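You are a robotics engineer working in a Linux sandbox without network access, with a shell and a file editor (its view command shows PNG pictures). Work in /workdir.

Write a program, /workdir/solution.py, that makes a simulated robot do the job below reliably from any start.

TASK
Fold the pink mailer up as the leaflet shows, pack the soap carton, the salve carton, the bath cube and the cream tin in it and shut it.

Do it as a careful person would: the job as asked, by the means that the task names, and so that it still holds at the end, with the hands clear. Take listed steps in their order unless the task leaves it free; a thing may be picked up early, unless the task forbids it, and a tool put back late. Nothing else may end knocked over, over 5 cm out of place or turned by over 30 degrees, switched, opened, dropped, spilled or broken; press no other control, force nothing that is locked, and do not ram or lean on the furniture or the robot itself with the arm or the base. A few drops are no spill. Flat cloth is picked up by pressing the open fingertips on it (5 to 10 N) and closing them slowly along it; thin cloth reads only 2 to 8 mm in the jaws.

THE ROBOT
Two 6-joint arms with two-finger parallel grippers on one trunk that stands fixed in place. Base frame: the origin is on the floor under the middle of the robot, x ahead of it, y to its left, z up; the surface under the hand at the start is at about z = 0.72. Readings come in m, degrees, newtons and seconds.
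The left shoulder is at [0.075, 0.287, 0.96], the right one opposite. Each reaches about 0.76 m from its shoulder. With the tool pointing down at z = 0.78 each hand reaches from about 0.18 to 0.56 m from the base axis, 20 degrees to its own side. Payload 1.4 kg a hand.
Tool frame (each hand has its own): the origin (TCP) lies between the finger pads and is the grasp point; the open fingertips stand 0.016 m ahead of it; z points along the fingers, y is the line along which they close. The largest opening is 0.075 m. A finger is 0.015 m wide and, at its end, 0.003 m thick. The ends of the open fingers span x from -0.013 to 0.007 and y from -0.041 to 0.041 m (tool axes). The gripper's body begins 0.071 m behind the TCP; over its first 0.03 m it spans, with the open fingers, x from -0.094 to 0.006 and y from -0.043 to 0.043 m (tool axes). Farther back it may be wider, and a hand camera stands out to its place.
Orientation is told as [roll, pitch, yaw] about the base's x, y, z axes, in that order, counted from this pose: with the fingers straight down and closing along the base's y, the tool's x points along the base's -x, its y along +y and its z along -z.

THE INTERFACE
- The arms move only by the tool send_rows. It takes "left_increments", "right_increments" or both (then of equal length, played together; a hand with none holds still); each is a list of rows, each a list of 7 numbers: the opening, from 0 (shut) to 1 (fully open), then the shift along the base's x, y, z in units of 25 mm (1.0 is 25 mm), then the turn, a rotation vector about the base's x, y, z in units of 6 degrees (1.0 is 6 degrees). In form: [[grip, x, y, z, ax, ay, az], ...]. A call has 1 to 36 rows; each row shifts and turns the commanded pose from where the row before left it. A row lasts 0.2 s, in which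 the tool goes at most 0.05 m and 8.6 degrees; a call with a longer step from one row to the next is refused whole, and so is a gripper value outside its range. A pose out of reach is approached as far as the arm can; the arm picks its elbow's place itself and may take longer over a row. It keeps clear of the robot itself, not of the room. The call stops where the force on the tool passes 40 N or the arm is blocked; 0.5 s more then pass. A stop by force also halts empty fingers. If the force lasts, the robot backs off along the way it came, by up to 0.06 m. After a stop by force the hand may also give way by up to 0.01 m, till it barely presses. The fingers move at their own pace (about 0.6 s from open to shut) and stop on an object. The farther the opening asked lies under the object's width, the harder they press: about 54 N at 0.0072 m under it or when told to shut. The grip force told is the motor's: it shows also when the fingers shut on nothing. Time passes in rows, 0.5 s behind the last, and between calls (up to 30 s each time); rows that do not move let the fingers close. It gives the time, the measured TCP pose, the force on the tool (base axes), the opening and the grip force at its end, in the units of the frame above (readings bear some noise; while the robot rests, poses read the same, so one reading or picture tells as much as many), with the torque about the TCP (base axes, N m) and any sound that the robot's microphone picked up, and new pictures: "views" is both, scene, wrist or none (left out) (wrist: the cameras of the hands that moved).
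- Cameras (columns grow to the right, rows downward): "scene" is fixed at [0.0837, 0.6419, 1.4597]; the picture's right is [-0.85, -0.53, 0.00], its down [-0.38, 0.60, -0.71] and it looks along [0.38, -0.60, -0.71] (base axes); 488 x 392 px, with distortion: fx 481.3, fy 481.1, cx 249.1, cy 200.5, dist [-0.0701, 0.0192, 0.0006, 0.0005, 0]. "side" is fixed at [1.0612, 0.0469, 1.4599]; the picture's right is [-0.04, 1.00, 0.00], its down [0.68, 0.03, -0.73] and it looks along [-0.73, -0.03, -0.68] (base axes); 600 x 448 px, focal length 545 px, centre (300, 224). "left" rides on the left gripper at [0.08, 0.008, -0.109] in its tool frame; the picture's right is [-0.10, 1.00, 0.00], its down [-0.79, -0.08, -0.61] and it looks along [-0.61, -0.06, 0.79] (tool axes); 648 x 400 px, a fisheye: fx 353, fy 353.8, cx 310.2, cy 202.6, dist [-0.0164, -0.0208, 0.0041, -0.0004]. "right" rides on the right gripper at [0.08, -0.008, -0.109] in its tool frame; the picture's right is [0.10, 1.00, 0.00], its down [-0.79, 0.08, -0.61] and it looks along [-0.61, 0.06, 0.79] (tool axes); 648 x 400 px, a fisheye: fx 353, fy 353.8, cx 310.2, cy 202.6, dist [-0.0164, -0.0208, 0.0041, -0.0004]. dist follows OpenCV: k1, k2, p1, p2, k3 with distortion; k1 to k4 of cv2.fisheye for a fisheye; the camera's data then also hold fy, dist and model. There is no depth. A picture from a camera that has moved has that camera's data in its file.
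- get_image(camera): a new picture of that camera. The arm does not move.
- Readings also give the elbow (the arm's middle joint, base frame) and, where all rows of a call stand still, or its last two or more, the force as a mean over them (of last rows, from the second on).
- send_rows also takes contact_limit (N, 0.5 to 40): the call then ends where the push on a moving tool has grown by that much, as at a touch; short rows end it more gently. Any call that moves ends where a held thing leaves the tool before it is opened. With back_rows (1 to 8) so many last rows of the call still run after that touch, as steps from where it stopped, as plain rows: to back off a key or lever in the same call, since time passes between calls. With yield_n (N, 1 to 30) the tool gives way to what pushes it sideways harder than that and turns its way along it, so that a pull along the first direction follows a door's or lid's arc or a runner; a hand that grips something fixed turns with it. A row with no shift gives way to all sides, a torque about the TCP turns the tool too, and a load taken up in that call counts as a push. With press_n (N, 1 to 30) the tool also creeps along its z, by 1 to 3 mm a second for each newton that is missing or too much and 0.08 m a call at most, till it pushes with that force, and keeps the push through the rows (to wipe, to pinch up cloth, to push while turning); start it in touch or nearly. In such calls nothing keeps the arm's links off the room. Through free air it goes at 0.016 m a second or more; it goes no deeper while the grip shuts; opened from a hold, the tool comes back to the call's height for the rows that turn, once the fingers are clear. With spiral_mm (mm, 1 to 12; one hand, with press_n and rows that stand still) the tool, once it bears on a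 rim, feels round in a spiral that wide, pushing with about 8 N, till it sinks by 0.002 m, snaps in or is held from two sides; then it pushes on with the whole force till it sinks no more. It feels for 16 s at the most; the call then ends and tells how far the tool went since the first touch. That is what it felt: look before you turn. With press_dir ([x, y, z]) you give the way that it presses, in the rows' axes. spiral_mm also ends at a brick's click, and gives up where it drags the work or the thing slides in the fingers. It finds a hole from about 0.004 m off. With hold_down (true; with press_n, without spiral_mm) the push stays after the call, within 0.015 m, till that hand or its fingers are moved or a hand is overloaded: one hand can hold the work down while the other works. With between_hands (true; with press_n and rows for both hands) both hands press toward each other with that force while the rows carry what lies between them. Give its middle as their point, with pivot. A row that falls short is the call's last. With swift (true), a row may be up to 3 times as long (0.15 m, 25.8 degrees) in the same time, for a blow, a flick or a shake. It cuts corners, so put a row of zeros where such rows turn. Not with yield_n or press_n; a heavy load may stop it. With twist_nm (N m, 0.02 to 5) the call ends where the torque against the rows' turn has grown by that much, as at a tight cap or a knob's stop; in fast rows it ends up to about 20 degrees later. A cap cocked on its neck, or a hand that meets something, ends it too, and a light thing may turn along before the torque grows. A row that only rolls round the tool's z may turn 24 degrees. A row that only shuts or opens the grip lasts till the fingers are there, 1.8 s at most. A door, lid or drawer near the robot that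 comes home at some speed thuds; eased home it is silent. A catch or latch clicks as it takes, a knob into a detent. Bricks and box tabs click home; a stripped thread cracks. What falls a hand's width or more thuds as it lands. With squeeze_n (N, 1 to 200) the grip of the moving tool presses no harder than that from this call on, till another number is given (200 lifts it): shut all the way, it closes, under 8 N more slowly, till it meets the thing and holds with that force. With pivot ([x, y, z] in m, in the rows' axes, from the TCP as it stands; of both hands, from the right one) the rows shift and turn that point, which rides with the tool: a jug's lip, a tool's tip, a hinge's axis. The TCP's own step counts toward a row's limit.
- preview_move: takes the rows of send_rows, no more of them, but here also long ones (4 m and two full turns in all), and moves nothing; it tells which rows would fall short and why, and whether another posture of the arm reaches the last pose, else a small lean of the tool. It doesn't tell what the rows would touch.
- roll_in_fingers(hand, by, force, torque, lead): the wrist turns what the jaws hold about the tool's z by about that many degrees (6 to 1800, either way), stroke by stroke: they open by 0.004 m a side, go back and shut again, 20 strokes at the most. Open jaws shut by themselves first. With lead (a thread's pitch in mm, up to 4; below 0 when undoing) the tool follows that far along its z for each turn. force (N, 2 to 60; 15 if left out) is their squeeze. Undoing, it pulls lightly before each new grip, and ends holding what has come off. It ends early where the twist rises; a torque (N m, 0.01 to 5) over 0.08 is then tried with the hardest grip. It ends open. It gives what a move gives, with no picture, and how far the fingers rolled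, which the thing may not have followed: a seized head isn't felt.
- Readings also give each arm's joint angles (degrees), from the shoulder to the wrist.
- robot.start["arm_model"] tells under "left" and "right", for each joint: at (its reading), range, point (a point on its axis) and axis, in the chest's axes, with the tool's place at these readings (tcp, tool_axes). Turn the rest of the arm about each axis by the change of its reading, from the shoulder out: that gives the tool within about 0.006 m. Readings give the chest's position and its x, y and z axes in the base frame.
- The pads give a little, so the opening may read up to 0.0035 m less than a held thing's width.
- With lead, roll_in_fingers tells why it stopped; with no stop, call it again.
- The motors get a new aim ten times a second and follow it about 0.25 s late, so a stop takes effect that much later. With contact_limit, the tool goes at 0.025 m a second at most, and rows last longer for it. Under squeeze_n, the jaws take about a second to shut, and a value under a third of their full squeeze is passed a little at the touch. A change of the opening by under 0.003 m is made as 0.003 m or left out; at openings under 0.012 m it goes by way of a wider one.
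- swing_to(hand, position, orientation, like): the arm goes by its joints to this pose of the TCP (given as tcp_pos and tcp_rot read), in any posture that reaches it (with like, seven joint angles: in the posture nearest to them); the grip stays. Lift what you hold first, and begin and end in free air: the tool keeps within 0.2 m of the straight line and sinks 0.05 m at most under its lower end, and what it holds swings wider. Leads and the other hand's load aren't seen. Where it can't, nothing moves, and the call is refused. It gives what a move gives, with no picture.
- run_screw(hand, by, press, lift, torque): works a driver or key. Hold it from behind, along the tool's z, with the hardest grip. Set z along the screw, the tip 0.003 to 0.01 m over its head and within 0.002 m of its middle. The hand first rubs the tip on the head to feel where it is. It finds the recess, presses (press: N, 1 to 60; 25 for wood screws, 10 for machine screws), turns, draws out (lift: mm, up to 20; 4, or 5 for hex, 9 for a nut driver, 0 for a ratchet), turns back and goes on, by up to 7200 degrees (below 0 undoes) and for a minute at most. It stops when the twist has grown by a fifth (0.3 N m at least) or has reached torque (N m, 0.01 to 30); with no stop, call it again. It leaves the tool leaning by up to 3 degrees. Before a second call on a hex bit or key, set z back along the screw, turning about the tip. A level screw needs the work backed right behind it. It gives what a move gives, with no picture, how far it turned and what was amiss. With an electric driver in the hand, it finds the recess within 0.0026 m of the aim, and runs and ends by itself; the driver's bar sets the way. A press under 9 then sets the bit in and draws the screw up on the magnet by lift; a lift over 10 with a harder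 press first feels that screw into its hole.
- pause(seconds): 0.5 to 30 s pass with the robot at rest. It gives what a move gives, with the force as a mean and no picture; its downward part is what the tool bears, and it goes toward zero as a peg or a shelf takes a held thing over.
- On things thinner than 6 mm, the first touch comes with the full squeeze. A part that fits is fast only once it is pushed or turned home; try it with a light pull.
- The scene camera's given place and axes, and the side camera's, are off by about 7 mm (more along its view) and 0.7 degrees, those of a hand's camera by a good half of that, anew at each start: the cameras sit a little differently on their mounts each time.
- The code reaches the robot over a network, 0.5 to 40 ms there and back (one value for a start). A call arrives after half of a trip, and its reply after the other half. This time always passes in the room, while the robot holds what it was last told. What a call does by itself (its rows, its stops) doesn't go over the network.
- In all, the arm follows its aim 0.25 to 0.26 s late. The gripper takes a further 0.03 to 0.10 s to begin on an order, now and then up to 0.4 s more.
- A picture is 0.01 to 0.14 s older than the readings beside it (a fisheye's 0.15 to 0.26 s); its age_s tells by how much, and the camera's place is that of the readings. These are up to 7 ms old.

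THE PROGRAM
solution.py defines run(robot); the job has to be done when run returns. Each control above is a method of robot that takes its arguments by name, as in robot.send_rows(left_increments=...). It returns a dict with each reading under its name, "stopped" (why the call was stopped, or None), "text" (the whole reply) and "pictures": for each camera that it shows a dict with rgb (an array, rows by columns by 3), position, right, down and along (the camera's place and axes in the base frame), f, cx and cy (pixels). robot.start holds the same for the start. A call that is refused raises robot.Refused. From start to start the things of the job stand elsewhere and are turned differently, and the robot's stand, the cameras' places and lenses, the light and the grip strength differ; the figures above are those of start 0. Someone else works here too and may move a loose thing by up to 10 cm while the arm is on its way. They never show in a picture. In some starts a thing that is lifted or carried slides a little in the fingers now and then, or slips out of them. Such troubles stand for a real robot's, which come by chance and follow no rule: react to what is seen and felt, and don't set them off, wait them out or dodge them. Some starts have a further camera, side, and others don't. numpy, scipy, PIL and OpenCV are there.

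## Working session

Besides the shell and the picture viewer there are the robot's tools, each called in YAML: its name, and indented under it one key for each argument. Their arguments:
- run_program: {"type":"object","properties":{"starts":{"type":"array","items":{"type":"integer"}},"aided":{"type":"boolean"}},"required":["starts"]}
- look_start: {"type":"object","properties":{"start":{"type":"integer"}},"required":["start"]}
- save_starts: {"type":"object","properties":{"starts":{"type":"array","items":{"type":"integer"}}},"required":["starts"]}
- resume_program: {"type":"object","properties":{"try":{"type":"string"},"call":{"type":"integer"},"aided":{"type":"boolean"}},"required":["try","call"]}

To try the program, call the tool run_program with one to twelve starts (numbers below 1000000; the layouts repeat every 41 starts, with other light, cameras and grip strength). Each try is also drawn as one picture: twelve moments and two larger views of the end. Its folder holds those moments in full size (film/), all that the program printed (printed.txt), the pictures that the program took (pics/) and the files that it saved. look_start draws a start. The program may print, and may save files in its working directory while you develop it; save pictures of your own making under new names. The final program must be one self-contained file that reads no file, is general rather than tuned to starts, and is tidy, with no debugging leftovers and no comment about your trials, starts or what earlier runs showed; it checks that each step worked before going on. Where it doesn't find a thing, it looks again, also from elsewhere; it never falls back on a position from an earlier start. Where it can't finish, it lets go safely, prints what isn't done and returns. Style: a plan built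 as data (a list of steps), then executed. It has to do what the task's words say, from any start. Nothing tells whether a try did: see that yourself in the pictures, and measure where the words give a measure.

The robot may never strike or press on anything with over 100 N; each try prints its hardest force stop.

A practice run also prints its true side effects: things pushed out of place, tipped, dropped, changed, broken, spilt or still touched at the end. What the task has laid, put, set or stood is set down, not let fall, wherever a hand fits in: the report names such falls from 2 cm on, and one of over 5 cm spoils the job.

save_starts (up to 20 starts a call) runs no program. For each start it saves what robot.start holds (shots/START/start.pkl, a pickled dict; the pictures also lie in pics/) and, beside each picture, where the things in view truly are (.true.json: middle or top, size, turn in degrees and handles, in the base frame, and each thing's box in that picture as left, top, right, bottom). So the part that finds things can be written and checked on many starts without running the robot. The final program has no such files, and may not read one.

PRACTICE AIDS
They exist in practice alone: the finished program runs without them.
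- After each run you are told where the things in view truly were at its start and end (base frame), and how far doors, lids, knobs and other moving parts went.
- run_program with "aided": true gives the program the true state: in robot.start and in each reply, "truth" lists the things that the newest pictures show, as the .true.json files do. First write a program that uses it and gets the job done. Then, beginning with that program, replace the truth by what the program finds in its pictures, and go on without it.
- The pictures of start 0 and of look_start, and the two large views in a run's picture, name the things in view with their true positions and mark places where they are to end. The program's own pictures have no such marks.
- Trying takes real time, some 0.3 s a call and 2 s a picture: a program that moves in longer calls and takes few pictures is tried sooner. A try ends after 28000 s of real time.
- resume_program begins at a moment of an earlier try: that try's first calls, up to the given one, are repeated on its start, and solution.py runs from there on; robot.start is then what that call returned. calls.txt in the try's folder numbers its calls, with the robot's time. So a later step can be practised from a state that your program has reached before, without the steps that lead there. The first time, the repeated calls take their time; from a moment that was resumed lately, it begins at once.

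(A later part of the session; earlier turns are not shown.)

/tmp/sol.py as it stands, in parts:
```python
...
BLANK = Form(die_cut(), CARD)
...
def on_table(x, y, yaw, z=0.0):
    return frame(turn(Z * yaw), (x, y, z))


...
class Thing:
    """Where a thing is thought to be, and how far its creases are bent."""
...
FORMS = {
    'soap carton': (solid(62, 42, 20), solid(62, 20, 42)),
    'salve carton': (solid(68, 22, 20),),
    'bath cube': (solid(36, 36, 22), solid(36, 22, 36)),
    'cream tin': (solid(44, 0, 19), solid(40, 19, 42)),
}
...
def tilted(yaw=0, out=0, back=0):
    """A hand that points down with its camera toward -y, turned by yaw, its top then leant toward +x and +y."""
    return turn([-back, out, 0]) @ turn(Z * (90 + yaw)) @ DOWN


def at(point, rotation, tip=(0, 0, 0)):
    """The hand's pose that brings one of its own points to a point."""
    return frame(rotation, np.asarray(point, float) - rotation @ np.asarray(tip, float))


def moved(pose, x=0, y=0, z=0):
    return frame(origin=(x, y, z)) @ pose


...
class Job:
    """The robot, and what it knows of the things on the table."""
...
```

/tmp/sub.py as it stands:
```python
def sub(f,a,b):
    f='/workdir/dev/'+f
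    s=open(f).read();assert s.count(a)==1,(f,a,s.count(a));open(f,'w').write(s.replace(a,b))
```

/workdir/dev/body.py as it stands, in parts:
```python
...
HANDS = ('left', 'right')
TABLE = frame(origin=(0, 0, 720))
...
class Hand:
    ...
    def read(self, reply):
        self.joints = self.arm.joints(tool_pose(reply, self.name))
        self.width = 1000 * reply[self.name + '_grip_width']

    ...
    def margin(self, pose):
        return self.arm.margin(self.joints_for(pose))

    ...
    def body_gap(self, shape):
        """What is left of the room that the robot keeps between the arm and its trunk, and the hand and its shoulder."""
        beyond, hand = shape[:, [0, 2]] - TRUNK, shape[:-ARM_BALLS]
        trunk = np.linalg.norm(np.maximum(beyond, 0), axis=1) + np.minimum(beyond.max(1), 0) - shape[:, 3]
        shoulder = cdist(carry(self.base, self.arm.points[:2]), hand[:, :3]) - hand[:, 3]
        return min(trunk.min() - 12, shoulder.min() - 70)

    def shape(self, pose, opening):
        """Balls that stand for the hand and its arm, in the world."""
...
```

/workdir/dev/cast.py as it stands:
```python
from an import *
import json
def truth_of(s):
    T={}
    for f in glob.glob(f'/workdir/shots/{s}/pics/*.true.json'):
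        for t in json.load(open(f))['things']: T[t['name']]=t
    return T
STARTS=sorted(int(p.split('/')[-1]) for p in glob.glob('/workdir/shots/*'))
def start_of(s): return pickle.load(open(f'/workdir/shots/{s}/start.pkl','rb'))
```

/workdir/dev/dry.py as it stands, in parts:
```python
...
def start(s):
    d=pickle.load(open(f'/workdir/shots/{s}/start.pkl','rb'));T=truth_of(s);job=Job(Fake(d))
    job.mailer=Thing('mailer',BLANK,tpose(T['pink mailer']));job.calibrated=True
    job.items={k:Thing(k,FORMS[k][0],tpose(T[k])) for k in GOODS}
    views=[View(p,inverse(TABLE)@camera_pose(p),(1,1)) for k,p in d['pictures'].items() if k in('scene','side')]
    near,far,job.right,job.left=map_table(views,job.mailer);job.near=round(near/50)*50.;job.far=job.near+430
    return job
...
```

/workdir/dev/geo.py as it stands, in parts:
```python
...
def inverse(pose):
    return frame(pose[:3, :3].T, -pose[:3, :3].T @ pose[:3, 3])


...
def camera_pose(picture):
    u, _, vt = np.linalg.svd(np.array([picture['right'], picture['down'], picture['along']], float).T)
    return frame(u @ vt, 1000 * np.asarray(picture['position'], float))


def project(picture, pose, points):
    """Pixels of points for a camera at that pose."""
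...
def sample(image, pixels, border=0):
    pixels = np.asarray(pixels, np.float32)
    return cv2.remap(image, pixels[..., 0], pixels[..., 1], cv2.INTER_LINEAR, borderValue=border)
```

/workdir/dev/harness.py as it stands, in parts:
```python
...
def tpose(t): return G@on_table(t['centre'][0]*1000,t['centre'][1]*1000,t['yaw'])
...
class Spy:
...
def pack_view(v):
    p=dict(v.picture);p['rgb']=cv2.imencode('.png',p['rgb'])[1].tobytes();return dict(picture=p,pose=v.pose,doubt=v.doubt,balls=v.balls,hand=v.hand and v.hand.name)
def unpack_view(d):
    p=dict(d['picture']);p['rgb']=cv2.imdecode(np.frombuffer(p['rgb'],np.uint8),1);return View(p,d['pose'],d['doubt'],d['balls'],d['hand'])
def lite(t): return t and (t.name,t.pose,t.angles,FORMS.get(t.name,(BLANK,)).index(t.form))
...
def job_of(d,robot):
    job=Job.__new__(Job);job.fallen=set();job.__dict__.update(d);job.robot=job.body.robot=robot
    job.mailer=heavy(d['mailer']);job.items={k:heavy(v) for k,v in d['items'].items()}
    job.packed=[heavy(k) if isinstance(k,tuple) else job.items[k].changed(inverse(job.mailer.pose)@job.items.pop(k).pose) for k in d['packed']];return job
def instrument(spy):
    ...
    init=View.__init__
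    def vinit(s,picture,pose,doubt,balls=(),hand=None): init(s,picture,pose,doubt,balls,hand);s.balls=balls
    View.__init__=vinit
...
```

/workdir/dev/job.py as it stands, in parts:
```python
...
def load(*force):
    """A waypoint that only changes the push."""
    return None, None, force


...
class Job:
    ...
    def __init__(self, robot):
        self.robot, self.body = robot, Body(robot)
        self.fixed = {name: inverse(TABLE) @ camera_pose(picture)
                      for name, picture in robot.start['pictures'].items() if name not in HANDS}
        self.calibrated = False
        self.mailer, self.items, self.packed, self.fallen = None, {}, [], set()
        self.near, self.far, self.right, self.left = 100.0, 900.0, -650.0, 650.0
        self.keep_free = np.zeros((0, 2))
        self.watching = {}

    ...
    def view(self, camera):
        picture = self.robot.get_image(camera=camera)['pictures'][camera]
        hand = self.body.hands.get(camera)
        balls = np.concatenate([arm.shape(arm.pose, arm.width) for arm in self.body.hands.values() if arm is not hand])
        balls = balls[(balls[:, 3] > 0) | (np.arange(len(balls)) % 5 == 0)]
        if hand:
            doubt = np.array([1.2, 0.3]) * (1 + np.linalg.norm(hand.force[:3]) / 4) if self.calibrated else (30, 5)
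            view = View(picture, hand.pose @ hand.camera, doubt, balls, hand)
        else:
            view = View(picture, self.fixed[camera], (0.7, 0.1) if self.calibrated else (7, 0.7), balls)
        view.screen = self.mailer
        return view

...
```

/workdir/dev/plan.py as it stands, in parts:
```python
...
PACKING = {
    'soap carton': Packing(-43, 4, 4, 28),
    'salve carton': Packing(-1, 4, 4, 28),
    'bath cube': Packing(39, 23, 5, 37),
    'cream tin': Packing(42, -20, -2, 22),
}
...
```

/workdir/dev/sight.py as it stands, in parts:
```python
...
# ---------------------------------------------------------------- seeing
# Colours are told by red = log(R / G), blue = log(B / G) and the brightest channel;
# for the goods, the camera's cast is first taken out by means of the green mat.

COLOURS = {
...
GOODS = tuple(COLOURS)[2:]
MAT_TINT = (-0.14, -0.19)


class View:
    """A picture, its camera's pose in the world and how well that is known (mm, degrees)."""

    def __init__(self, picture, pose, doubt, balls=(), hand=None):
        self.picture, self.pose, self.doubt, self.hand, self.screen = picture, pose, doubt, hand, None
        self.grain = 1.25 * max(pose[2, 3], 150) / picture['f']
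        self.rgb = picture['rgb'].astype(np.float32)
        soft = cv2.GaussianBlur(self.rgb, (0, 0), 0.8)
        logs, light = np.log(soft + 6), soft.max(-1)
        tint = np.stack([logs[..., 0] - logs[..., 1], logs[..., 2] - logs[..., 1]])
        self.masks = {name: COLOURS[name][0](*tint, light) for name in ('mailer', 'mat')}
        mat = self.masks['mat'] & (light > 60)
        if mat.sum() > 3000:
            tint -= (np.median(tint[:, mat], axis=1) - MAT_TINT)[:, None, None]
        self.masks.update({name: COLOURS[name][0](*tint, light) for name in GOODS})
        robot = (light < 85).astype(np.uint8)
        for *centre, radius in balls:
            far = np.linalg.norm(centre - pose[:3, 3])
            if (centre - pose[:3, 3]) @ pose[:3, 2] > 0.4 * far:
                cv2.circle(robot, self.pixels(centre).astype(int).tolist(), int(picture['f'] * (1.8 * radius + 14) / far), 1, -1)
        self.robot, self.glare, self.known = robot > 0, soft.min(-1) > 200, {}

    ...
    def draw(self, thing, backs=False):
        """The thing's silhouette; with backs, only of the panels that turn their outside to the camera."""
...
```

```bash
cd /workdir/dev; cat > /tmp/e.py <<'EOF'
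exec(open('/tmp/sub.py').read())
sub('sight.py','''# Colours are told by red = log(R / G), blue = log(B / G) and the brightest channel;
# for the goods, the camera's cast is first taken out by means of the green mat.
''','''# Colours are told by red = log(R / G), blue = log(B / G) and the brightest channel. The green mat tells the
# camera's cast, which is taken out first; for the goods this is done more finely, picture by picture.
''')
sub('sight.py','''MAT_TINT = (-0.14, -0.19)


class View:
    """A picture, its camera's pose in the world and how well that is known (mm, degrees)."""

    def __init__(self, picture, pose, doubt, balls=(), hand=None):
''','''MAT_TINT = (-0.14, -0.19)


def tints(rgb):
    logs = np.log(rgb + 6)
    return np.stack([logs[..., 0] - logs[..., 1], logs[..., 2] - logs[..., 1]])


def cast_of(picture, pose):
    """How far a camera's colours are off, beyond what does no harm; the picture must show much of the table."""
    table = np.stack(np.meshgrid(np.arange(250, 650, 4), np.arange(-450, 450, 4), 0), -1)[:, :, 0]
    colours = sample(cv2.blur(picture['rgb'].astype(np.float32), (3, 3)), project(picture, pose, table))
    red, blue = tint = tints(colours)
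    mat = (red < -0.03) & (blue < 0.05) & (blue > -0.4) & (red + blue < -0.18) & (colours.max(-1) > 60)
    cast = np.median(tint[:, mat], axis=1) - MAT_TINT if mat.sum() > 300 else np.zeros(2)
    return cast - np.clip(cast, (-0.05, -0.025), (0.01, 0.025))


class View:
    """A picture, its camera's pose in the world and how well that is known (mm, degrees)."""

    def __init__(self, picture, pose, doubt, balls=(), hand=None, cast=(0, 0)):
''')
sub('sight.py','''        logs, light = np.log(soft + 6), soft.max(-1)
        tint = np.stack([logs[..., 0] - logs[..., 1], logs[..., 2] - logs[..., 1]])
''','''        tint, light = tints(soft) - np.float32(cast)[:, None, None], soft.max(-1)
''')
sub('job.py','''        self.fixed = {name: inverse(TABLE) @ camera_pose(picture)
                      for name, picture in robot.start['pictures'].items() if name not in HANDS}
''','''        cameras = {name: inverse(TABLE) @ camera_pose(picture) for name, picture in robot.start['pictures'].items()}
        self.fixed = {name: pose for name, pose in cameras.items() if name not in HANDS}
        self.casts = {name: cast_of(robot.start['pictures'][name], pose) for name, pose in cameras.items()}
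''')
sub('job.py','''            view = View(picture, hand.pose @ hand.camera, doubt, balls, hand)
        else:
            view = View(picture, self.fixed[camera], (0.7, 0.1) if self.calibrated else (7, 0.7), balls)
        view.screen''','''        else:
            doubt = (0.7, 0.1) if self.calibrated else (7, 0.7)
        view = View(picture, hand.pose @ hand.camera if hand else self.fixed[camera], doubt, balls, hand, self.casts[camera])
        view.screen''')
sub('harness.py','''    def vinit(s,picture,pose,doubt,balls=(),hand=None): init(s,picture,pose,doubt,balls,hand);s.balls=balls''','''    def vinit(s,picture,pose,doubt,balls=(),hand=None,cast=(0,0)): init(s,picture,pose,doubt,balls,hand,cast);s.balls=balls;s.cast=cast''')
sub('harness.py','''hand=v.hand and v.hand.name)''','''hand=v.hand and v.hand.name,cast=v.cast)''')
sub('harness.py','''d['balls'],d['hand'])''','''d['balls'],d['hand'],d.get('cast',(0,0)))''')
sub('harness.py','''job.fallen=set();''','''job.fallen=set();job.casts=collections.defaultdict(lambda:(0,0));''')
EOF
python3 /tmp/e.py
cat > /tmp/t.py <<'EOF'
from cast import *
np.set_printoptions(precision=3)
rows=[]
for s in STARTS:
    d=start_of(s);T=truth_of(s);M=Thing('mailer',BLANK,tpose(T['pink mailer']))
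    for k,p in d['pictures'].items():
        pose=inverse(TABLE)@camera_pose(p);c=cast_of(p,pose)
        v=View(p,pose,(1,1),cast=c);v0=View(p,pose,(1,1))
        soft=cv2.GaussianBlur(v.rgb,(0,0),0.8);light=soft.max(-1);r,b=tints(soft)
        D=v.draw(M);ins=(cv2.erode(D,np.ones((15,15)))>0)&(light>90)&(r>0.1)
        ring=(cv2.dilate(D,np.ones((81,81)))>0)&(cv2.dilate(D,np.ones((21,21)))==0)&(light>60)&(r<-0.03)
        out=cv2.dilate(D,np.ones((21,21)))==0
        r,b=r-c[0],b-c[1]
        if ins.sum()>200: rows.append((s,k,np.median(r[ins]),np.median(b[ins]),np.median(r[ring]),np.median(b[ring]),*c,v.masks['mailer'][ins].mean(),v.masks['mat'][ring].mean(),v.masks['mailer'][out].mean(),v0.masks['mailer'][out].mean()))
A=np.array([r[2:] for r in rows]);print(np.percentile(A,[0,5,50,95,100],axis=0))
for r in rows:
    if r[8]<0.97 or r[9]<0.85: print(r[0],r[1],np.array(r[2:]))
# constancy over a run
import json
o=[]
for f in sorted(glob.glob('/workdir/runs/133_start50/pics/*right.png'))[:16]:
    p=json.load(open(f[:-3]+'json'));p['rgb']=cv2.imread(f)[...,::-1].copy()
    o.append(cast_of(p,inverse(TABLE)@camera_pose(p)))
print(np.array(o).T)
EOF
python3 - < /tmp/t.py
```

```text
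[[ 0.166 -0.062 -0.203 -0.233 -0.12  -0.068  0.898  0.662  0.     0.   ]
 [ 0.26  -0.044 -0.193 -0.218 -0.034 -0.015  0.991  0.918  0.008  0.008]
 [ 0.323 -0.013 -0.162 -0.185  0.     0.     1.     0.967  0.022  0.023]
 [ 0.36   0.013 -0.124 -0.162  0.025  0.034  1.     0.996  0.048  0.051]
 [ 0.38   0.02  -0.109 -0.136  0.063  0.122  1.     1.     0.098  0.146]]
4 side [ 0.348 -0.024 -0.13  -0.193  0.     0.     0.912  0.95   0.019  0.019]
19 side [ 0.373 -0.034 -0.132 -0.22   0.022 -0.029  0.97   0.955  0.033  0.101]
33 scene [ 0.276 -0.037 -0.133 -0.206  0.034  0.     0.903  0.941  0.01   0.03 ]
37 left [ 0.333  0.016 -0.161 -0.156 -0.045  0.004  1.     0.817  0.026  0.023]
50 right [ 0.321  0.005 -0.178 -0.158 -0.12   0.122  1.     0.662  0.011  0.014]
903 side [ 0.28  -0.062 -0.144 -0.202  0.063  0.     0.949  0.968  0.008  0.01 ]
918 scene [ 0.32   0.01  -0.179 -0.161 -0.111  0.037  1.     0.812  0.032  0.014]
920 left [ 0.253 -0.015 -0.192 -0.188  0.     0.     0.962  0.994  0.021  0.021]
925 right [ 0.301  0.011 -0.171 -0.159 -0.085  0.042  1.     0.743  0.009  0.005]
928 scene [ 0.358 -0.01  -0.132 -0.172  0.     0.     0.898  0.929  0.056  0.056]
[[-0.12  -0.123 -0.137 -0.14  -0.138 -0.135 -0.133 -0.138 -0.132 -0.139 -0.134 -0.118 -0.136 -0.138 -0.125 -0.121]
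 [ 0.122  0.122  0.114  0.114  0.113  0.113  0.116  0.114  0.115  0.112  0.116  0.122  0.109  0.111  0.12   0.11 ]]
```

```bash
cd /workdir/runs/133_start48; ls; sed -n '1,12p' calls.txt | cut -c1-400; cat pics/008_left.json 2>/dev/null | head -c 900; ls pics | sed -n '9,14p'; cat printed.txt
```

```text
calls.txt
film
film.png
pics
printed.txt
solution.py
1 0.1 s get_image
2 0.2 s get_image
3 0.2 s get_image
4 0.3 s get_image
5 4.1 s send_rows
6 8.0 s send_rows
7 8.0 s get_image
8 11.4 s send_rows
9 11.4 s get_image
10 17.4 s send_rows
11 17.4 s get_image
12 21.6 s send_rows
{"position": [0.2526, 0.2411, 0.902], "right": [0.1395, 0.6834, -0.7165], "down": [0.4012, 0.6225, 0.6719], "along": [0.9053, -0.3813, -0.1874], "f": 353.0, "cx": 310.2, "cy": 202.6, "fy": 353.8, "dist": [-0.0164, -0.0208, 0.0041, -0.0004], "model": "fisheye", "age_s": 0.237}001_left.json
001_left.png
002_right.json
002_right.png
003_scene.json
003_scene.png
fold the left ears in: the salve carton is not where it was seen
```

```bash
cd /workdir/runs/133_start48/pics; cat > /tmp/sheet.py <<'EOF'
import glob,cv2,numpy as np,sys,os
def sheet(F,cols=5,size=(260,160)):
    ims=[]
    for f in F:
        im=cv2.resize(cv2.imread(f),size);cv2.putText(im,os.path.basename(f),(2,12),0,0.45,(0,255,255),1);ims.append(im)
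    while len(ims)%cols: ims.append(ims[0]*0)
    cv2.imwrite('/tmp/m.png',np.vstack([np.hstack(ims[i:i+cols]) for i in range(0,len(ims),cols)]))
if __name__=='__main__':
    cam,a,b=sys.argv[1],int(sys.argv[2]),int(sys.argv[3])
    sheet([f for f in sorted(glob.glob(f'*{cam}.png')) if a<=int(f[:3])<=b][:30])
EOF
python3 /tmp/sheet.py right 170 310
```

```text
(no output)
```

View /tmp/m.png

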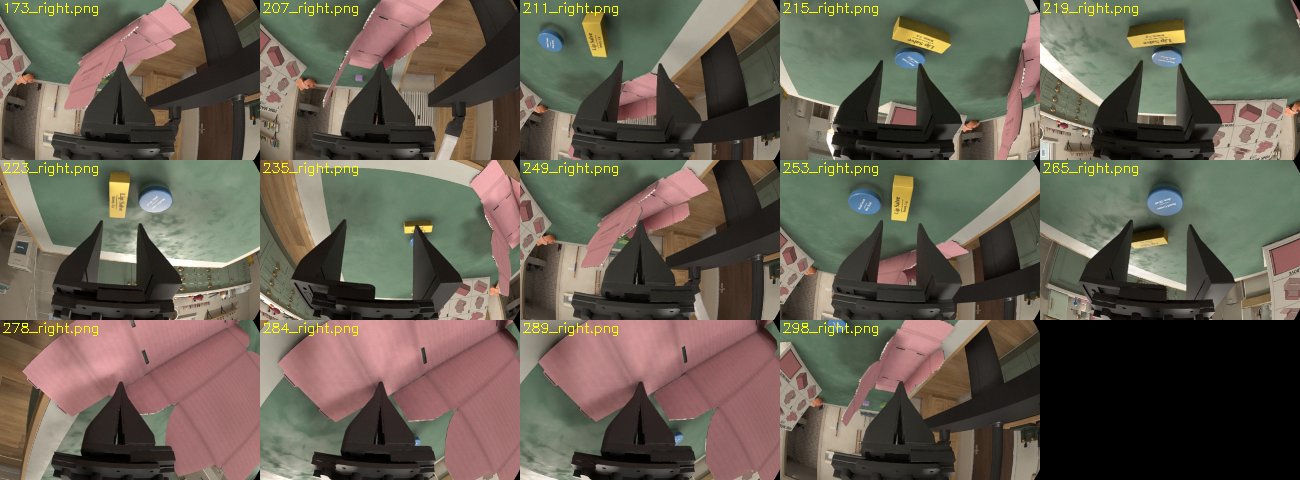

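```bash
cd /workdir/dev; cat > /tmp/t.py <<'EOF'
from cast import *
d=start_of(41);job=Job(type('R',(),dict(start=d,Refused=RuntimeError)))
def slack(hand,name,x,y,yaw,leans,outs=(0,)):
    best=-99;form=FORMS[name][0]
    for lean in leans:
      for angle in range(90,450,max(30,form.period)):
        pose=on_table(x,y,yaw+angle)@at((0,-PACKING[name].ahead,8.5),tilted(0,0,-lean))
        s=30
        for z in (0,45):
            p=moved(pose,z=z);s=min(s,hand.margin(p))
            if s>max(0,best): s=min(s,hand.body_gap(hand.shape(p,form.width+16))/1.5)
        best=max(best,s)
    return best
L,R=job.body.left,job.body.right
for yaw in (-90,-115,-65):
  print('yaw',yaw,' own lean | any lean | other hand')
  for x in (200,230,260,290,320,450,560,620):
    o=f'{x}: '
    for hand,leans in ((L,(28,)),(L,(28,14,0,-14,-28,42)),(R,(28,14,0,-14,-28,42))):
        o+=' '.join(f'{max(-9,slack(hand,"soap carton",x,y,yaw,leans)):3.0f}' for y in (130,180,230,280,330,380,450,530))+'  | '
    print(o)
EOF
python3 - < /tmp/t.py; python3 - <<'EOF'
import sys;sys.path.insert(0,'/workdir/dev')
from cast import *
print(start_of(41)['arm_model']['left']['range'])
EOF
```

```text
yaw -90  own lean | any lean | other hand
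200:  -9  -9  -9  -2  -5  -9  -9  -9  |  -5  -2  -1  -2  -3  -4  -9  -9  |  -9  -9  -9  -9  -9  -9  -9  -9  | 
230:   3   3   3   3   3   3   3   3  |   3   3   3   3   3   3   3   3  |   3   3   3   3   3  -9  -9  -9  | 
260:  23  22  22  18  21  21  23  23  |  23  23  23  23  23  23  23  23  |  23  23  23  23   5  -9  -9  -9  | 
290:  30  29  29  19  22  29  30  30  |  30  30  30  30  30  30  30  30  |  30  30  30  22  -9  -9  -9  -9  | 
320:  30  30  30  20  23  30  30  30  |  30  30  30  30  30  30  30  30  |  30  30  30  14  -9  -9  -9  -9  | 
450:  30  30  30  23  25  30  30  30  |  30  30  30  30  30  30  30  30  |  28  12  -9  -9  -9  -9  -9  -9  | 
560:  13  16  16  14  15  16  15   7  |  19  18  16  15  16  17  19  16  |  -9  -9  -9  -9  -9  -9  -9  -9  | 
620:  -9  -9  -9  -9  -9  -9  -9  -9  |  -9  -9  -9  -9  -9  -9  -9  -9  |  -9  -9  -9  -9  -9  -9  -9  -9  | 
yaw -115  own lean | any lean | other hand
200:  -9  -5  -9  -9  -9  -1  -9  -9  |  -8  -5  -8  -8  -8  -1  -7  -8  |  -9  -9  -9  -9  -9  -9  -9  -9  | 
230:  -6  -7  -7  -8  -9  -9  -9  -9  |  12  12  12  12  12  12  12  12  |   2  -3  -8  -8  -9  -9  -9  -9  | 
260:  13  13   7   4   4   4   4   4  |  30  30  30  30  30  30  27  27  |  17  17  12   8   8  -9  -9  -9  | 
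290:  29  18  23  24  21  20  23  24  |  30  30  30  30  30  30  30  30  |  30  30  28  27   3  -9  -9  -9  | 
320:  27  17  27  30  28  27  30  30  |  30  30  30  30  30  30  30  30  |  30  30  30  21  -9  -9  -9  -9  | 
450:  22  29  30  30  30  30  30  30  |  30  30  30  30  30  30  30  30  |  30  27   8  -9  -9  -9  -9  -9  | 
560:   3  14  23  30  30  30  30  23  |   3  15  27  30  30  30  30  30  |   2  -9  -9  -9  -9  -9  -9  -9  | 
620:  -9  -9  -9   1   4   5   3  -9  |  -9  -9   0   9  16  20  21  16  |  -9  -9  -9  -9  -9  -9  -9  -9  | 
yaw -65  own lean | any lean | other hand
200:  -9  -9  -1  -9  -6  -9  -9  -9  |  -4  -7  -1  -8  -2  -6  -8  -7  |  -9  -9  -9  -9  -9  -9  -9  -9  | 
230:  -8  -8  -8  -8  -5  -7  -3  -7  |  12  12  12  12  12  12  12  12  |   1   1   1   1  -9  -9  -9  -9  | 
260:  12  12  12  12  12  12  13  13  |  27  30  30  30  30  30  30  27  |  21  21  21  10  -9  -9  -9  -9  | 
290:  25  21  20  22  27  21  25  30  |  30  30  30  30  30  30  30  30  |  30  30  23   3  -9  -9  -9  -9  | 
320:  30  28  27  29  30  25  23  30  |  30  30  30  30  30  30  30  30  |  30  30  14  -9  -9  -9  -9  -9  | 
450:  30  30  30  30  30  30  25  27  |  30  30  30  30  30  30  30  30  |  -9  -9  -9  -9  -9  -9  -9  -9  | 
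560:  30  30  30  30  29  22   8  -9  |  30  30  30  30  30  25   8  -9  |  -9  -9  -9  -9  -9  -9  -9  -9  | 
620:   1   4   5   4  -9  -9  -9  -9  |  20  21  19  14   7  -9  -9  -9  |  -9  -9  -9  -9  -9  -9  -9  -9  | 
[[-148.0, 173.0], [-88.0, 118.0], [0.0, 0.0], [2.0, 175.0], [-88.0, 88.0], [2.0, 178.0], [-118.0, 118.0]]
```

View /workdir/runs/133_start41/film.png

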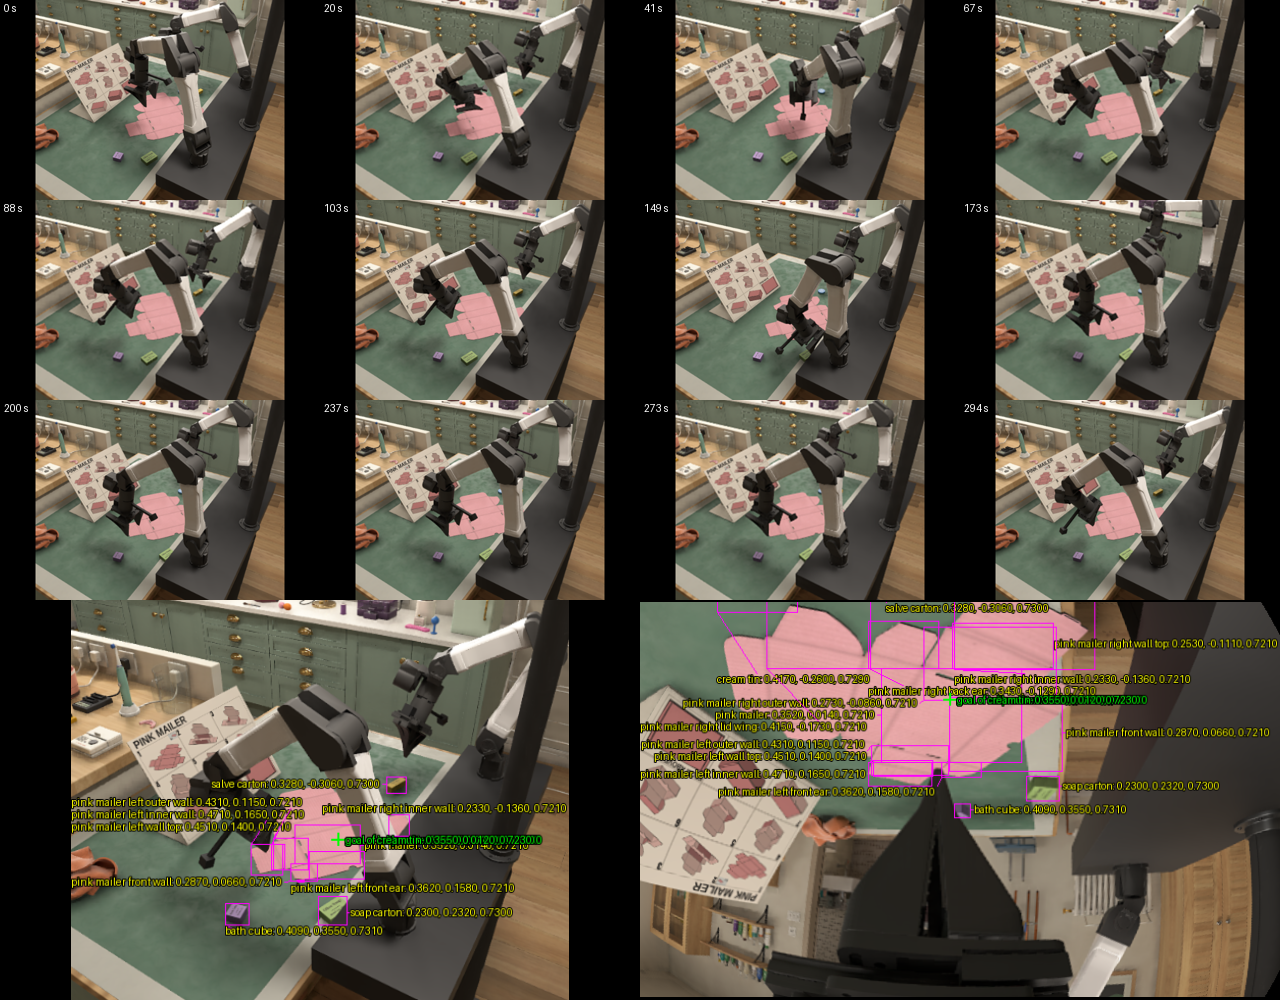

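```bash
cd /workdir/dev; wc -l *.py; cat plan.py
```

```text
    34 an.py
   310 body.py
    17 build.py
    38 cal0.py
    24 cal1.py
    42 calib.py
    31 cam.py
     9 cast.py
    57 dry.py
    68 fit0.py
   505 folds.py
   100 geo.py
   185 harness.py
   374 job.py
    67 kin.py
   396 lab.py
    11 ls.py
    52 maps.py
   107 model.py
    16 mont.py
    68 off.py
    17 parts.py
   399 plan.py
   108 rig.py
   280 sight.py
  2203 sol_v2.py
   140 things.py
    23 vt.py
  5681 total
from folds import *

# ---------------------------------------------------------------- the goods
# For each: its place in the mailer, how far before its middle it is taken and the hand's lean.

Packing = collections.namedtuple('Packing', 'x y ahead lean')
PACKING = {
    'soap carton': Packing(-43, 4, 4, 28),
    'salve carton': Packing(-1, 4, 4, 28),
    'bath cube': Packing(39, 23, 5, 37),
    'cream tin': Packing(42, -20, -2, 22),
}
UNDER_THE_LID = block((-170, 170), (54, 140), (0, 0))


def grasp(name):
    """The hand's pose in the frame of an item that lies as it will in the mailer."""
    return at((0, -PACKING[name].ahead, 8.5), tilted(0, 0, -PACKING[name].lean))


def in_tray(job, item):
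    return np.all(np.abs(carry(inverse(job.mailer.pose), item.pose[:3, 3])[:2]) < (95, 54))


def best_grasp(job, hand, item):
    """The slack and the pose of the best way for this hand to take the item."""
    things, options = cKDTree(job.obstacles(but=item.name)), []
    for angle in range(90, 450, item.form.period):
        pose = item.pose @ on_table(0, 0, angle, CARD * in_tray(job, item)) @ grasp(item.name)
        slack = min(hand.margin(pose), hand.margin(moved(pose, z=45)), 30)
        if slack > 0:
            shape = hand.shape(pose, item.form.width + 16)
            slack = min(slack, hand.body_gap(shape) / 1.5, 3 * (things.query(shape[:, :3])[0] - shape[:, 3]).min())
        options.append((slack, pose))
    return max(options, key=lambda option: option[0])


def pick_up(job, hand, name):
    """Goes over the item, looks again where it is and takes it."""
    for _ in range(4):
        before = job.items[name]
        width, over = before.form.width, 75 if in_tray(job, before) else 25 + before.form.thickness
        job.travel(hand, moved(best_grasp(job, hand, before)[1], z=over), width + 16, wait=1)
        views = job.views([hand])
        found = (job.find_item(name, views if over == 75 else views[:1], near(before.pose[:3, 3], 20))
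                 or job.find_item(name, views, near(before.pose[:3, 3], 140)))
        if not found:
            job.seek_items([name])
            continue
        job.items[name] = found
        slack, pose = best_grasp(job, hand, found)
        if found.form is before.form and offset(hand.goal, moved(pose, z=over), 30) < 14:
            job.require(slack > 1, f'the {name} cannot be taken where it lies')
            job.move({hand: [moved(pose, z=over - 12), moved(pose, z=found.form.thickness)]}, speed=8, wait=1)
            hand.take_up_lag()
            job.move({hand: [pose]}, speed=7, wait=1)
            job.move({hand: [(moved(pose, z=-0.2), 0)]}, wait=5, squeeze_n=9)
            job.require(abs(hand.width - width + 1) < 4.5, f'the {name} is not in the fingers')
            return
    raise Trouble(f'the {name} is not where it was seen')


def way_is_clear(job, name, begin, end):
    """Whether the item passes the others on the straight way between two places."""
    line = np.linspace(begin[:2], end[:2], 20)
    return all(cdist(line, [item.pose[:2, 3]]).min() > item.form.radius + job.items[name].form.radius + 8
               for other, item in job.items.items() if other != name and not in_tray(job, item))


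def carry_high(job, hand, name, pose):
    def raised(base):
        options = [moved(base, z=max(0, height - base[2, 3])) for height in (80, 66, 53)]
        return next((option for option in options if hand.reaches(option, 0, 1)), options[-1])

    job.move({hand: [raised(hand.goal)]}, speed=10)
    job.travel(hand, raised(pose), 0, speed=25, but=name, held=hand.width)


def carry_low(job, hand, name, pose):
    """Carries the item to over a pose on the table: just clear of the table, or of the items that are in the way."""
    begin, card = hand.goal, job.mailer.points
    height = 12 if way_is_clear(job, name, begin[:3, 3], pose[:3, 3]) else 36
    way = [moved(blend(begin, pose, part), z=height) for part in np.linspace(0, 1, 25)[1:]]
    standing = lifted(np.r_[card[card[:, 2] > 8], [-1000 * Z]], 0)
    if all(hand.reaches(step, 0, 2) and gap(hand.shape(step, hand.width), standing) > 5 for step in way):
        job.move({hand: [moved(begin, z=height), moved(pose, z=height)]}, speed=12)
    else:
        carry_high(job, hand, name, pose)


def put_down(job, hand, name, pose):
    job.move({hand: [(moved(pose, z=6), None, None), (pose, None, np.r_[-Z, 0, 0, 0])]}, speed=6, wait=1)
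    job.require(hand.holds, f'the {name} has slipped out')
    job.require(hand.lag < 14, f'the {name} does not go down')
    job.move({hand: [(moved(pose, z=0.2), job.items[name].form.width + 4, np.zeros(6))]}, wait=2, squeeze_n=200)
    job.move({hand: [(moved(pose, z=job.items[name].form.thickness + 5), None, None)]}, speed=10)


@contextlib.contextmanager
def holding(job, hand, name):
    """Takes the item. If what is done with it goes wrong, puts it back, or looks where it has fallen."""
    try:
        pick_up(job, hand, name)
        source, hand.burden = hand.goal, job.items[name].form
        yield
    except Trouble:
        if not hand.opening and hand.burden and hand.holds:
            carry_high(job, hand, name, source)
            put_down(job, hand, name, source)
        elif not hand.opening:
            job.fallen.add(name)
        hand.burden = None
        job.let_go(hand.name)
        job.seek_items(list(job.items))
        raise
    finally:
        hand.burden = None


def in_the_way(job, points):
    spots = cKDTree(points)
    return [name for name, item in job.items.items()
            if spots.query(item.pose[:2, 3])[0] < item.form.radius + 12 and not in_tray(job, item)]


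def hand_for(job, name):
    return job.body.left if job.items[name].pose[1, 3] > job.mailer.pose[1, 3] else job.body.right


def free_places(job, name, points):
    """The item as it might lie clear of these points and of all room that the job needs, the nearest first."""
    item, taken = job.items[name], cKDTree(np.r_[points, job.keep_free])
    here, radius = item.pose[:2, 3], item.form.radius
    others = [other.pose[:2, 3] for other in (job.mailer, *job.items.values()) if other is not item]
    spots = GROUND[::3, ::3][job.on_mat(radius)[::3, ::3]]
    spots = spots[(taken.query(spots)[0] > radius + 22) & (cdist(spots, others).min(1) > 90)]
    spots = sorted(spots, key=lambda spot: np.linalg.norm(spot - here) + 60 * (not way_is_clear(job, name, here, spot)))
    return (item.changed(on_table(*spot, yaw_of(item.pose) + by)) for spot in spots[:300] for by in (0, 30, -30, 60, -60))


def set_aside(job, name, points):
    """Moves an item to the nearest spot where it will not be in the way and can be taken again."""
    hand = hand_for(job, name)
    with holding(job, hand, name):
        held = inverse(job.items[name].pose) @ hand.goal
        goal = next((goal for goal in free_places(job, name, points)
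                     if all(hand.reaches(moved(goal.pose @ held, z=z), 0, 6) for z in (0, 50))
                     and best_grasp(job, hand, goal)[0] > 10), None)
        job.require(goal, f'there is no room to set the {name} aside')
        end = goal.pose @ held
        carry_low(job, hand, name, end)
        put_down(job, hand, name, end)
    job.items[name] = goal
    job.move({hand: [moved(end, z=25 + goal.form.thickness)]})


def make_room(job, points, least=-math.inf):
    """Sets aside what lies among these points and can be taken with that much slack, beginning with the easiest."""
    def slack(name):
        return best_grasp(job, hand_for(job, name), job.items[name])[0]

    for name in sorted(in_the_way(job, points), key=slack, reverse=True):
        if slack(name) > least:
            set_aside(job, name, points)


def lies_well(job, item):
    """Whether the item lies in the tray and leaves room for the wings and the tuck."""
    x, y, _ = carry(inverse(job.mailer.pose), item.points).T
    return np.abs(x).max() < 84 and -46 < y.min() and y.max() < 57


def pack(side, name):
    """Takes an item from the table, sets it down at its place in the mailer and looks whether it is there."""
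    job, hand, packing = side.job, side.hand, PACKING[name]
    place = on_table(packing.x, packing.y, 0, CARD) @ grasp(name)
    above = moved(place, y=-12 * (packing.y > 0), z=70)
    beside = moved(above, x=hand.side * 175 - packing.x)
    if job.rehearsing:
        job.move({hand: [(job.mailer.pose @ pose, 44, None) for pose in (above, place)]})
        job.room = np.r_[job.room, UNDER_THE_LID]
        return
    if name not in job.items:
        return
    job.stand_back(side.other.hand)
    inside = in_tray(job, job.items[name])
    if not inside or not lies_well(job, job.items[name]) and best_grasp(job, hand, job.items[name])[0] > 3:
        with holding(job, hand, name):
            if inside:
                job.move({hand: [moved(hand.goal, z=70)]}, speed=8)
            else:
                carry_low(job, hand, name, job.mailer.pose @ moved(beside, z=-70 - CARD))
                job.move({hand: [job.mailer.pose @ beside]}, speed=12, wait=1)
                job.look([hand])
            job.move({hand: [job.mailer.pose @ above]}, speed=10, wait=1)
            job.confirm(hand)
            job.move({hand: [job.mailer.pose @ moved(place, z=z) for z in (52, 30)]}, speed=10, wait=1)
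            job.require(hand.lag < 14, f'the {name} does not go down')
            hand.take_up_lag()
            put_down(job, hand, name, job.mailer.pose @ place)
        job.items[name] = job.items[name].changed(job.mailer.pose @ on_table(packing.x, packing.y, 90))
        job.move({hand: [job.mailer.pose @ above]}, speed=12)
    views = [job.view_tray(hand, carry(inverse(job.mailer.pose), job.items[name].pose[:3, 3])[0]), *job.views([])]
    if agreement(job.items[name], views)[0] < 250:
        job.survey()
        job.seek_items([name])
        job.require(in_tray(job, job.items[name]), f'the {name} is not in the mailer')
    item = job.items.pop(name)
    job.packed.append(item.changed(inverse(job.mailer.pose) @ item.pose))


# ---------------------------------------------------------------- placing the mailer


def handles(side, poses):
    """Poses, best first, in which the hand can lead the mailer through these poses of its own."""
    job, hand = side.job, side.hand
    if side.angle('outer') > 70:
        return [at((95, -12, 39), tilted(0, 0, -28))]
    spots = [(65, 0), (65, 30)]
    spots += [(135, 0), (135, -25), (135, 25)] if side.angle('outer') < 8 else []
    spots += [(65, 150), (110, 170)] if side.angle('back') < 8 else []
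    card, options = cKDTree(job.mailer.points), []
    balls = hand_shape(0, hand.side)
    far = np.linalg.norm(balls[:, :3], axis=1)
    for (x, y), yaw, out, back in itertools.product(spots, (-90, -60, -30, 0, 30, 60, 90), (0, 18), (0, -15, -30)):
        local = at((x, y, 3), tilted(yaw, out, back))
        along = [pose @ inverse(job.mailer.pose) @ side.world(local) for pose in poses]
        slack = min(20, *map(hand.margin, along), *(pose[0, 3] - job.near + 32 for pose in along))
        if slack > 3:
            clear = (card.query(carry(along[0], balls[:, :3]))[0] - 1.5 - balls[:, 3]) / np.clip(far / 80, 0.25, 1)
            slack = min(slack, clear[far > 14].min(), *(hand.body_gap(hand.shape(pose, 0)) - 10 for pose in along))
        if slack > 3:
            options.append((slack + x / 15 - abs(y) / 50, local))
    return [local for _, local in sorted(options, key=lambda option: -option[0])]


def lead(job, goal):
    """Moves the hands that bear on the mailer as if they took it along to the goal, with the pull that this needs."""
    paths, begin = {}, job.mailer.pose
    for hand in job.body.hands.values():
        way = [blend(begin, goal, part) @ inverse(begin) @ hand.goal for part in np.linspace(0, 1, 7)]
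        pulls = [np.r_[(b - a)[:2, 3] * 2.6 / max(0.7, np.linalg.norm((b - a)[:2, 3])), -7, 0, 0, 0] for a, b in zip(way, way[1:])]
        paths[hand] = [(None, None, pulls[0])] + [(pose, None, pull) for pose, pull in zip(way[1:], pulls)]
    job.move(paths, speed=9, wait=1)
    job.mailer = job.mailer.changed(blend(begin, goal, 0.9))


def drag(job, stance):
    """Leads the mailer with both hands to the stance, or as far toward it as they can."""
    sides, begin = [Side(job, name) for name in HANDS], job.mailer.pose

    def apart(pair):
        return all(gap(*(side.hand.shape(pose @ inverse(begin) @ side.world(local), 0)
                         for side, local in zip(sides, pair))) > 20 for pose in poses)

    for share in (1, 0.6, 0.3):
        goal = blend(begin, stance, share)
        poses = [blend(begin, goal, part) for part in (0, 0.55, 1.1)]
        pair = next(filter(apart, itertools.product(*(handles(side, poses)[:12] for side in sides))), None)
        if pair:
            break
    job.require(pair, 'the mailer cannot be moved to where it is needed')
    for side, local in zip(sides, pair):
        if side.angle('outer') > 70:
            clasp(side)
        else:
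            side.approach(moved(local, z=28), 0, confirm=side is sides[1])
    down = np.r_[-7 * Z, 0, 0, 0]
    job.move({side.hand: [side.world(local), (None, None, down)] for side, local in zip(sides, pair)}, speed=9)
    with contextlib.suppress(Trouble):
        for _ in range(4):
            lead(job, goal)
            job.look([side.hand for side in sides])
            if offset(job.mailer.pose, goal) < 5:
                break
    job.move({side.hand: [(moved(side.hand.goal, *(side.hand.pose - side.hand.goal)[:2, 3]), None, down)] for side in sides})
    for side in sides:
        (unclasp if side.angle('outer') > 70 else lift_off)(side)


def swept(mailer, stance):
    flat = carry(inverse(mailer.pose), mailer.points[mailer.points[:, 2] < 40])
    return np.concatenate([carry(blend(mailer.pose, stance, part), thinned(flat))[:, :2] for part in np.linspace(0, 1, 9)])


def rehearse(job, steps):
    rehearsal = Rehearsal(job)
    for step in steps:
        step.action(Side(rehearsal, step.side), *step.arguments)
    return rehearsal


def choose_stance(job, rehearsal):
    """The worth and the pose of the best place for the mailer: easy to reach, near, and with few items in the way."""
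    best, here = (-99, None), job.mailer.pose
    for spread in ((120, 140, 48), (20, 24, 6), (8, 8, 2)):
        middle = best[1] or (390, 0, -90)
        for place in itertools.product(*(np.linspace(m - s, m + s, 9 if best[1] is None else 5) for m, s in zip(middle, spread))):
            cost = np.linalg.norm(place[:2] - here[:2, 3]) / 120 + abs(wrap(place[2] - yaw_of(here))) / 30
            worth = min(12, rehearsal.slack(on_table(*place), max(-12, best[0] + cost))) - cost
            if worth > best[0]:
                best = max(best, (worth - 0.8 * len(in_the_way(job, rehearsal.footprint(on_table(*place)))), place))
    return best[0], on_table(*best[1])


def take_stance(job, rehearsal, stance, wanted):
    """Moves the mailer to the stance unless what was rehearsed can be done where it is, and clears the room for that."""
    wanted = min(wanted, rehearsal.slack(stance) - 2)
    for less in (0, 1, 2, 3):
        if rehearsal.slack(job.mailer.pose) >= max(1.5, wanted - less) or job.mailer.angles['lid'] > 25:
            break
        make_room(job, swept(job.mailer, stance))
        make_room(job, rehearsal.footprint(stance), least=8)
        drag(job, stance)
        job.survey()
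    job.require(rehearsal.slack(job.mailer.pose) > 1, 'the mailer does not lie where the hands can work on it')
    make_room(job, rehearsal.footprint(job.mailer.pose))


# ---------------------------------------------------------------- the plan

Step = collections.namedtuple('Step', 'title side action arguments bends')
Stage = collections.namedtuple('Stage', 'stance steps')
ATTEMPTS = 4


def stage_options(job):
    """The stages of the job in their order, each as the ways to do it; a way is a list of steps."""
    def wall(name):
        return [[Step(f'raise the {name} wall', side, raise_wall, (name,),
                      {name: (52, 110), f'{side} {name} ear': (-60, 130), f'{side} wing': (-90, 180)})] for side in HANDS]

    tray = [Step(f'fold the {side} ears in', side, fold_ears, (),
                 {f'{side} back ear': (40, 180), f'{side} front ear': (40, 180)}) for side in HANDS]
    tray += [Step(f'lift the end of the {side} side', side, start_side_wall, (), {f'{side} inner': (6, 60)}) for side in HANDS]
    tray += [Step(f'fold the {side} side wall', side, fold_side, (),
                  {f'{side} outer': (78, 110)}) for side in HANDS[::-1]]
    goods = [Step(f'pack the {name}', hand_for(job, name).name, pack, (name,), {}) for name in GOODS]
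    lid = [Step('shut the lid', 'right', shut_lid, (),
                {'lid': (83, 100), 'tuck': (-90, 130), 'left wing': (-90, 130), 'right wing': (-90, 130)})]
    return [wall('back'), wall('front'), [tray + goods + lid]]


def make_plan(job):
    """Chooses for each stage the way to do it and the mailer's place."""
    plan, state = [], Rehearsal(job)
    for ways in stage_options(job):
        rehearsals = [rehearse(state, steps) for steps in ways]
        (_, stance), steps, rehearsal = max(zip((choose_stance(state, each) for each in rehearsals), ways, rehearsals),
                                            key=lambda option: option[0][0])
        job.keep_free = np.r_[job.keep_free, swept(state.mailer, stance), rehearsal.footprint(stance)]
        state.mailer = rehearsal.mailer.changed(stance)
        plan.append(Stage(stance, steps))
    return plan


def carry_out(job, stage, step):
    """Does a step and looks whether it worked, again and again if need be."""
    for _ in range(ATTEMPTS):
        try:
            first = step is stage.steps[0]
            take_stance(job, rehearse(job, stage.steps if first else [step]), stage.stance, 7 if first else 3)
            step.action(Side(job, step.side), *step.arguments)
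            job.survey({crease: high for crease, (_, high) in step.bends.items()})
            for crease, (low, high) in step.bends.items():
                job.require(low <= job.mailer.angles[crease] <= high,
                            f'the {crease} is at {job.mailer.angles[crease]:.0f} degrees')
            return
        except (Trouble, job.robot.Refused) as trouble:
            print(f'{step.title}: {trouble}')
            job.let_go(step.side)
            with contextlib.suppress(Trouble):
                job.survey({crease: high for crease, (_, high) in step.bends.items()})
    raise Trouble(f'could not {step.title}')


def prepare(job):
    """Finds the things and makes the plan, as a list of (stage, step)."""
    for _ in range(ATTEMPTS):
        try:
            job.get_bearings()
            return [(stage, step) for stage in make_plan(job) for step in stage.steps]
        except (Trouble, job.robot.Refused) as trouble:
            print(f'look round: {trouble}')
            job.let_go()
    raise Trouble('could not find the mailer and the goods')


def run(robot):
    job, left = Job(robot), None
    try:
        left = prepare(job)
        while left:
            carry_out(job, *left[0])
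            left.pop(0)
    except Exception as trouble:
        job.let_go()
        print(f'Stopped: {trouble}. Not done: {", ".join(step.title for _, step in left) if left else "anything"}.')
```

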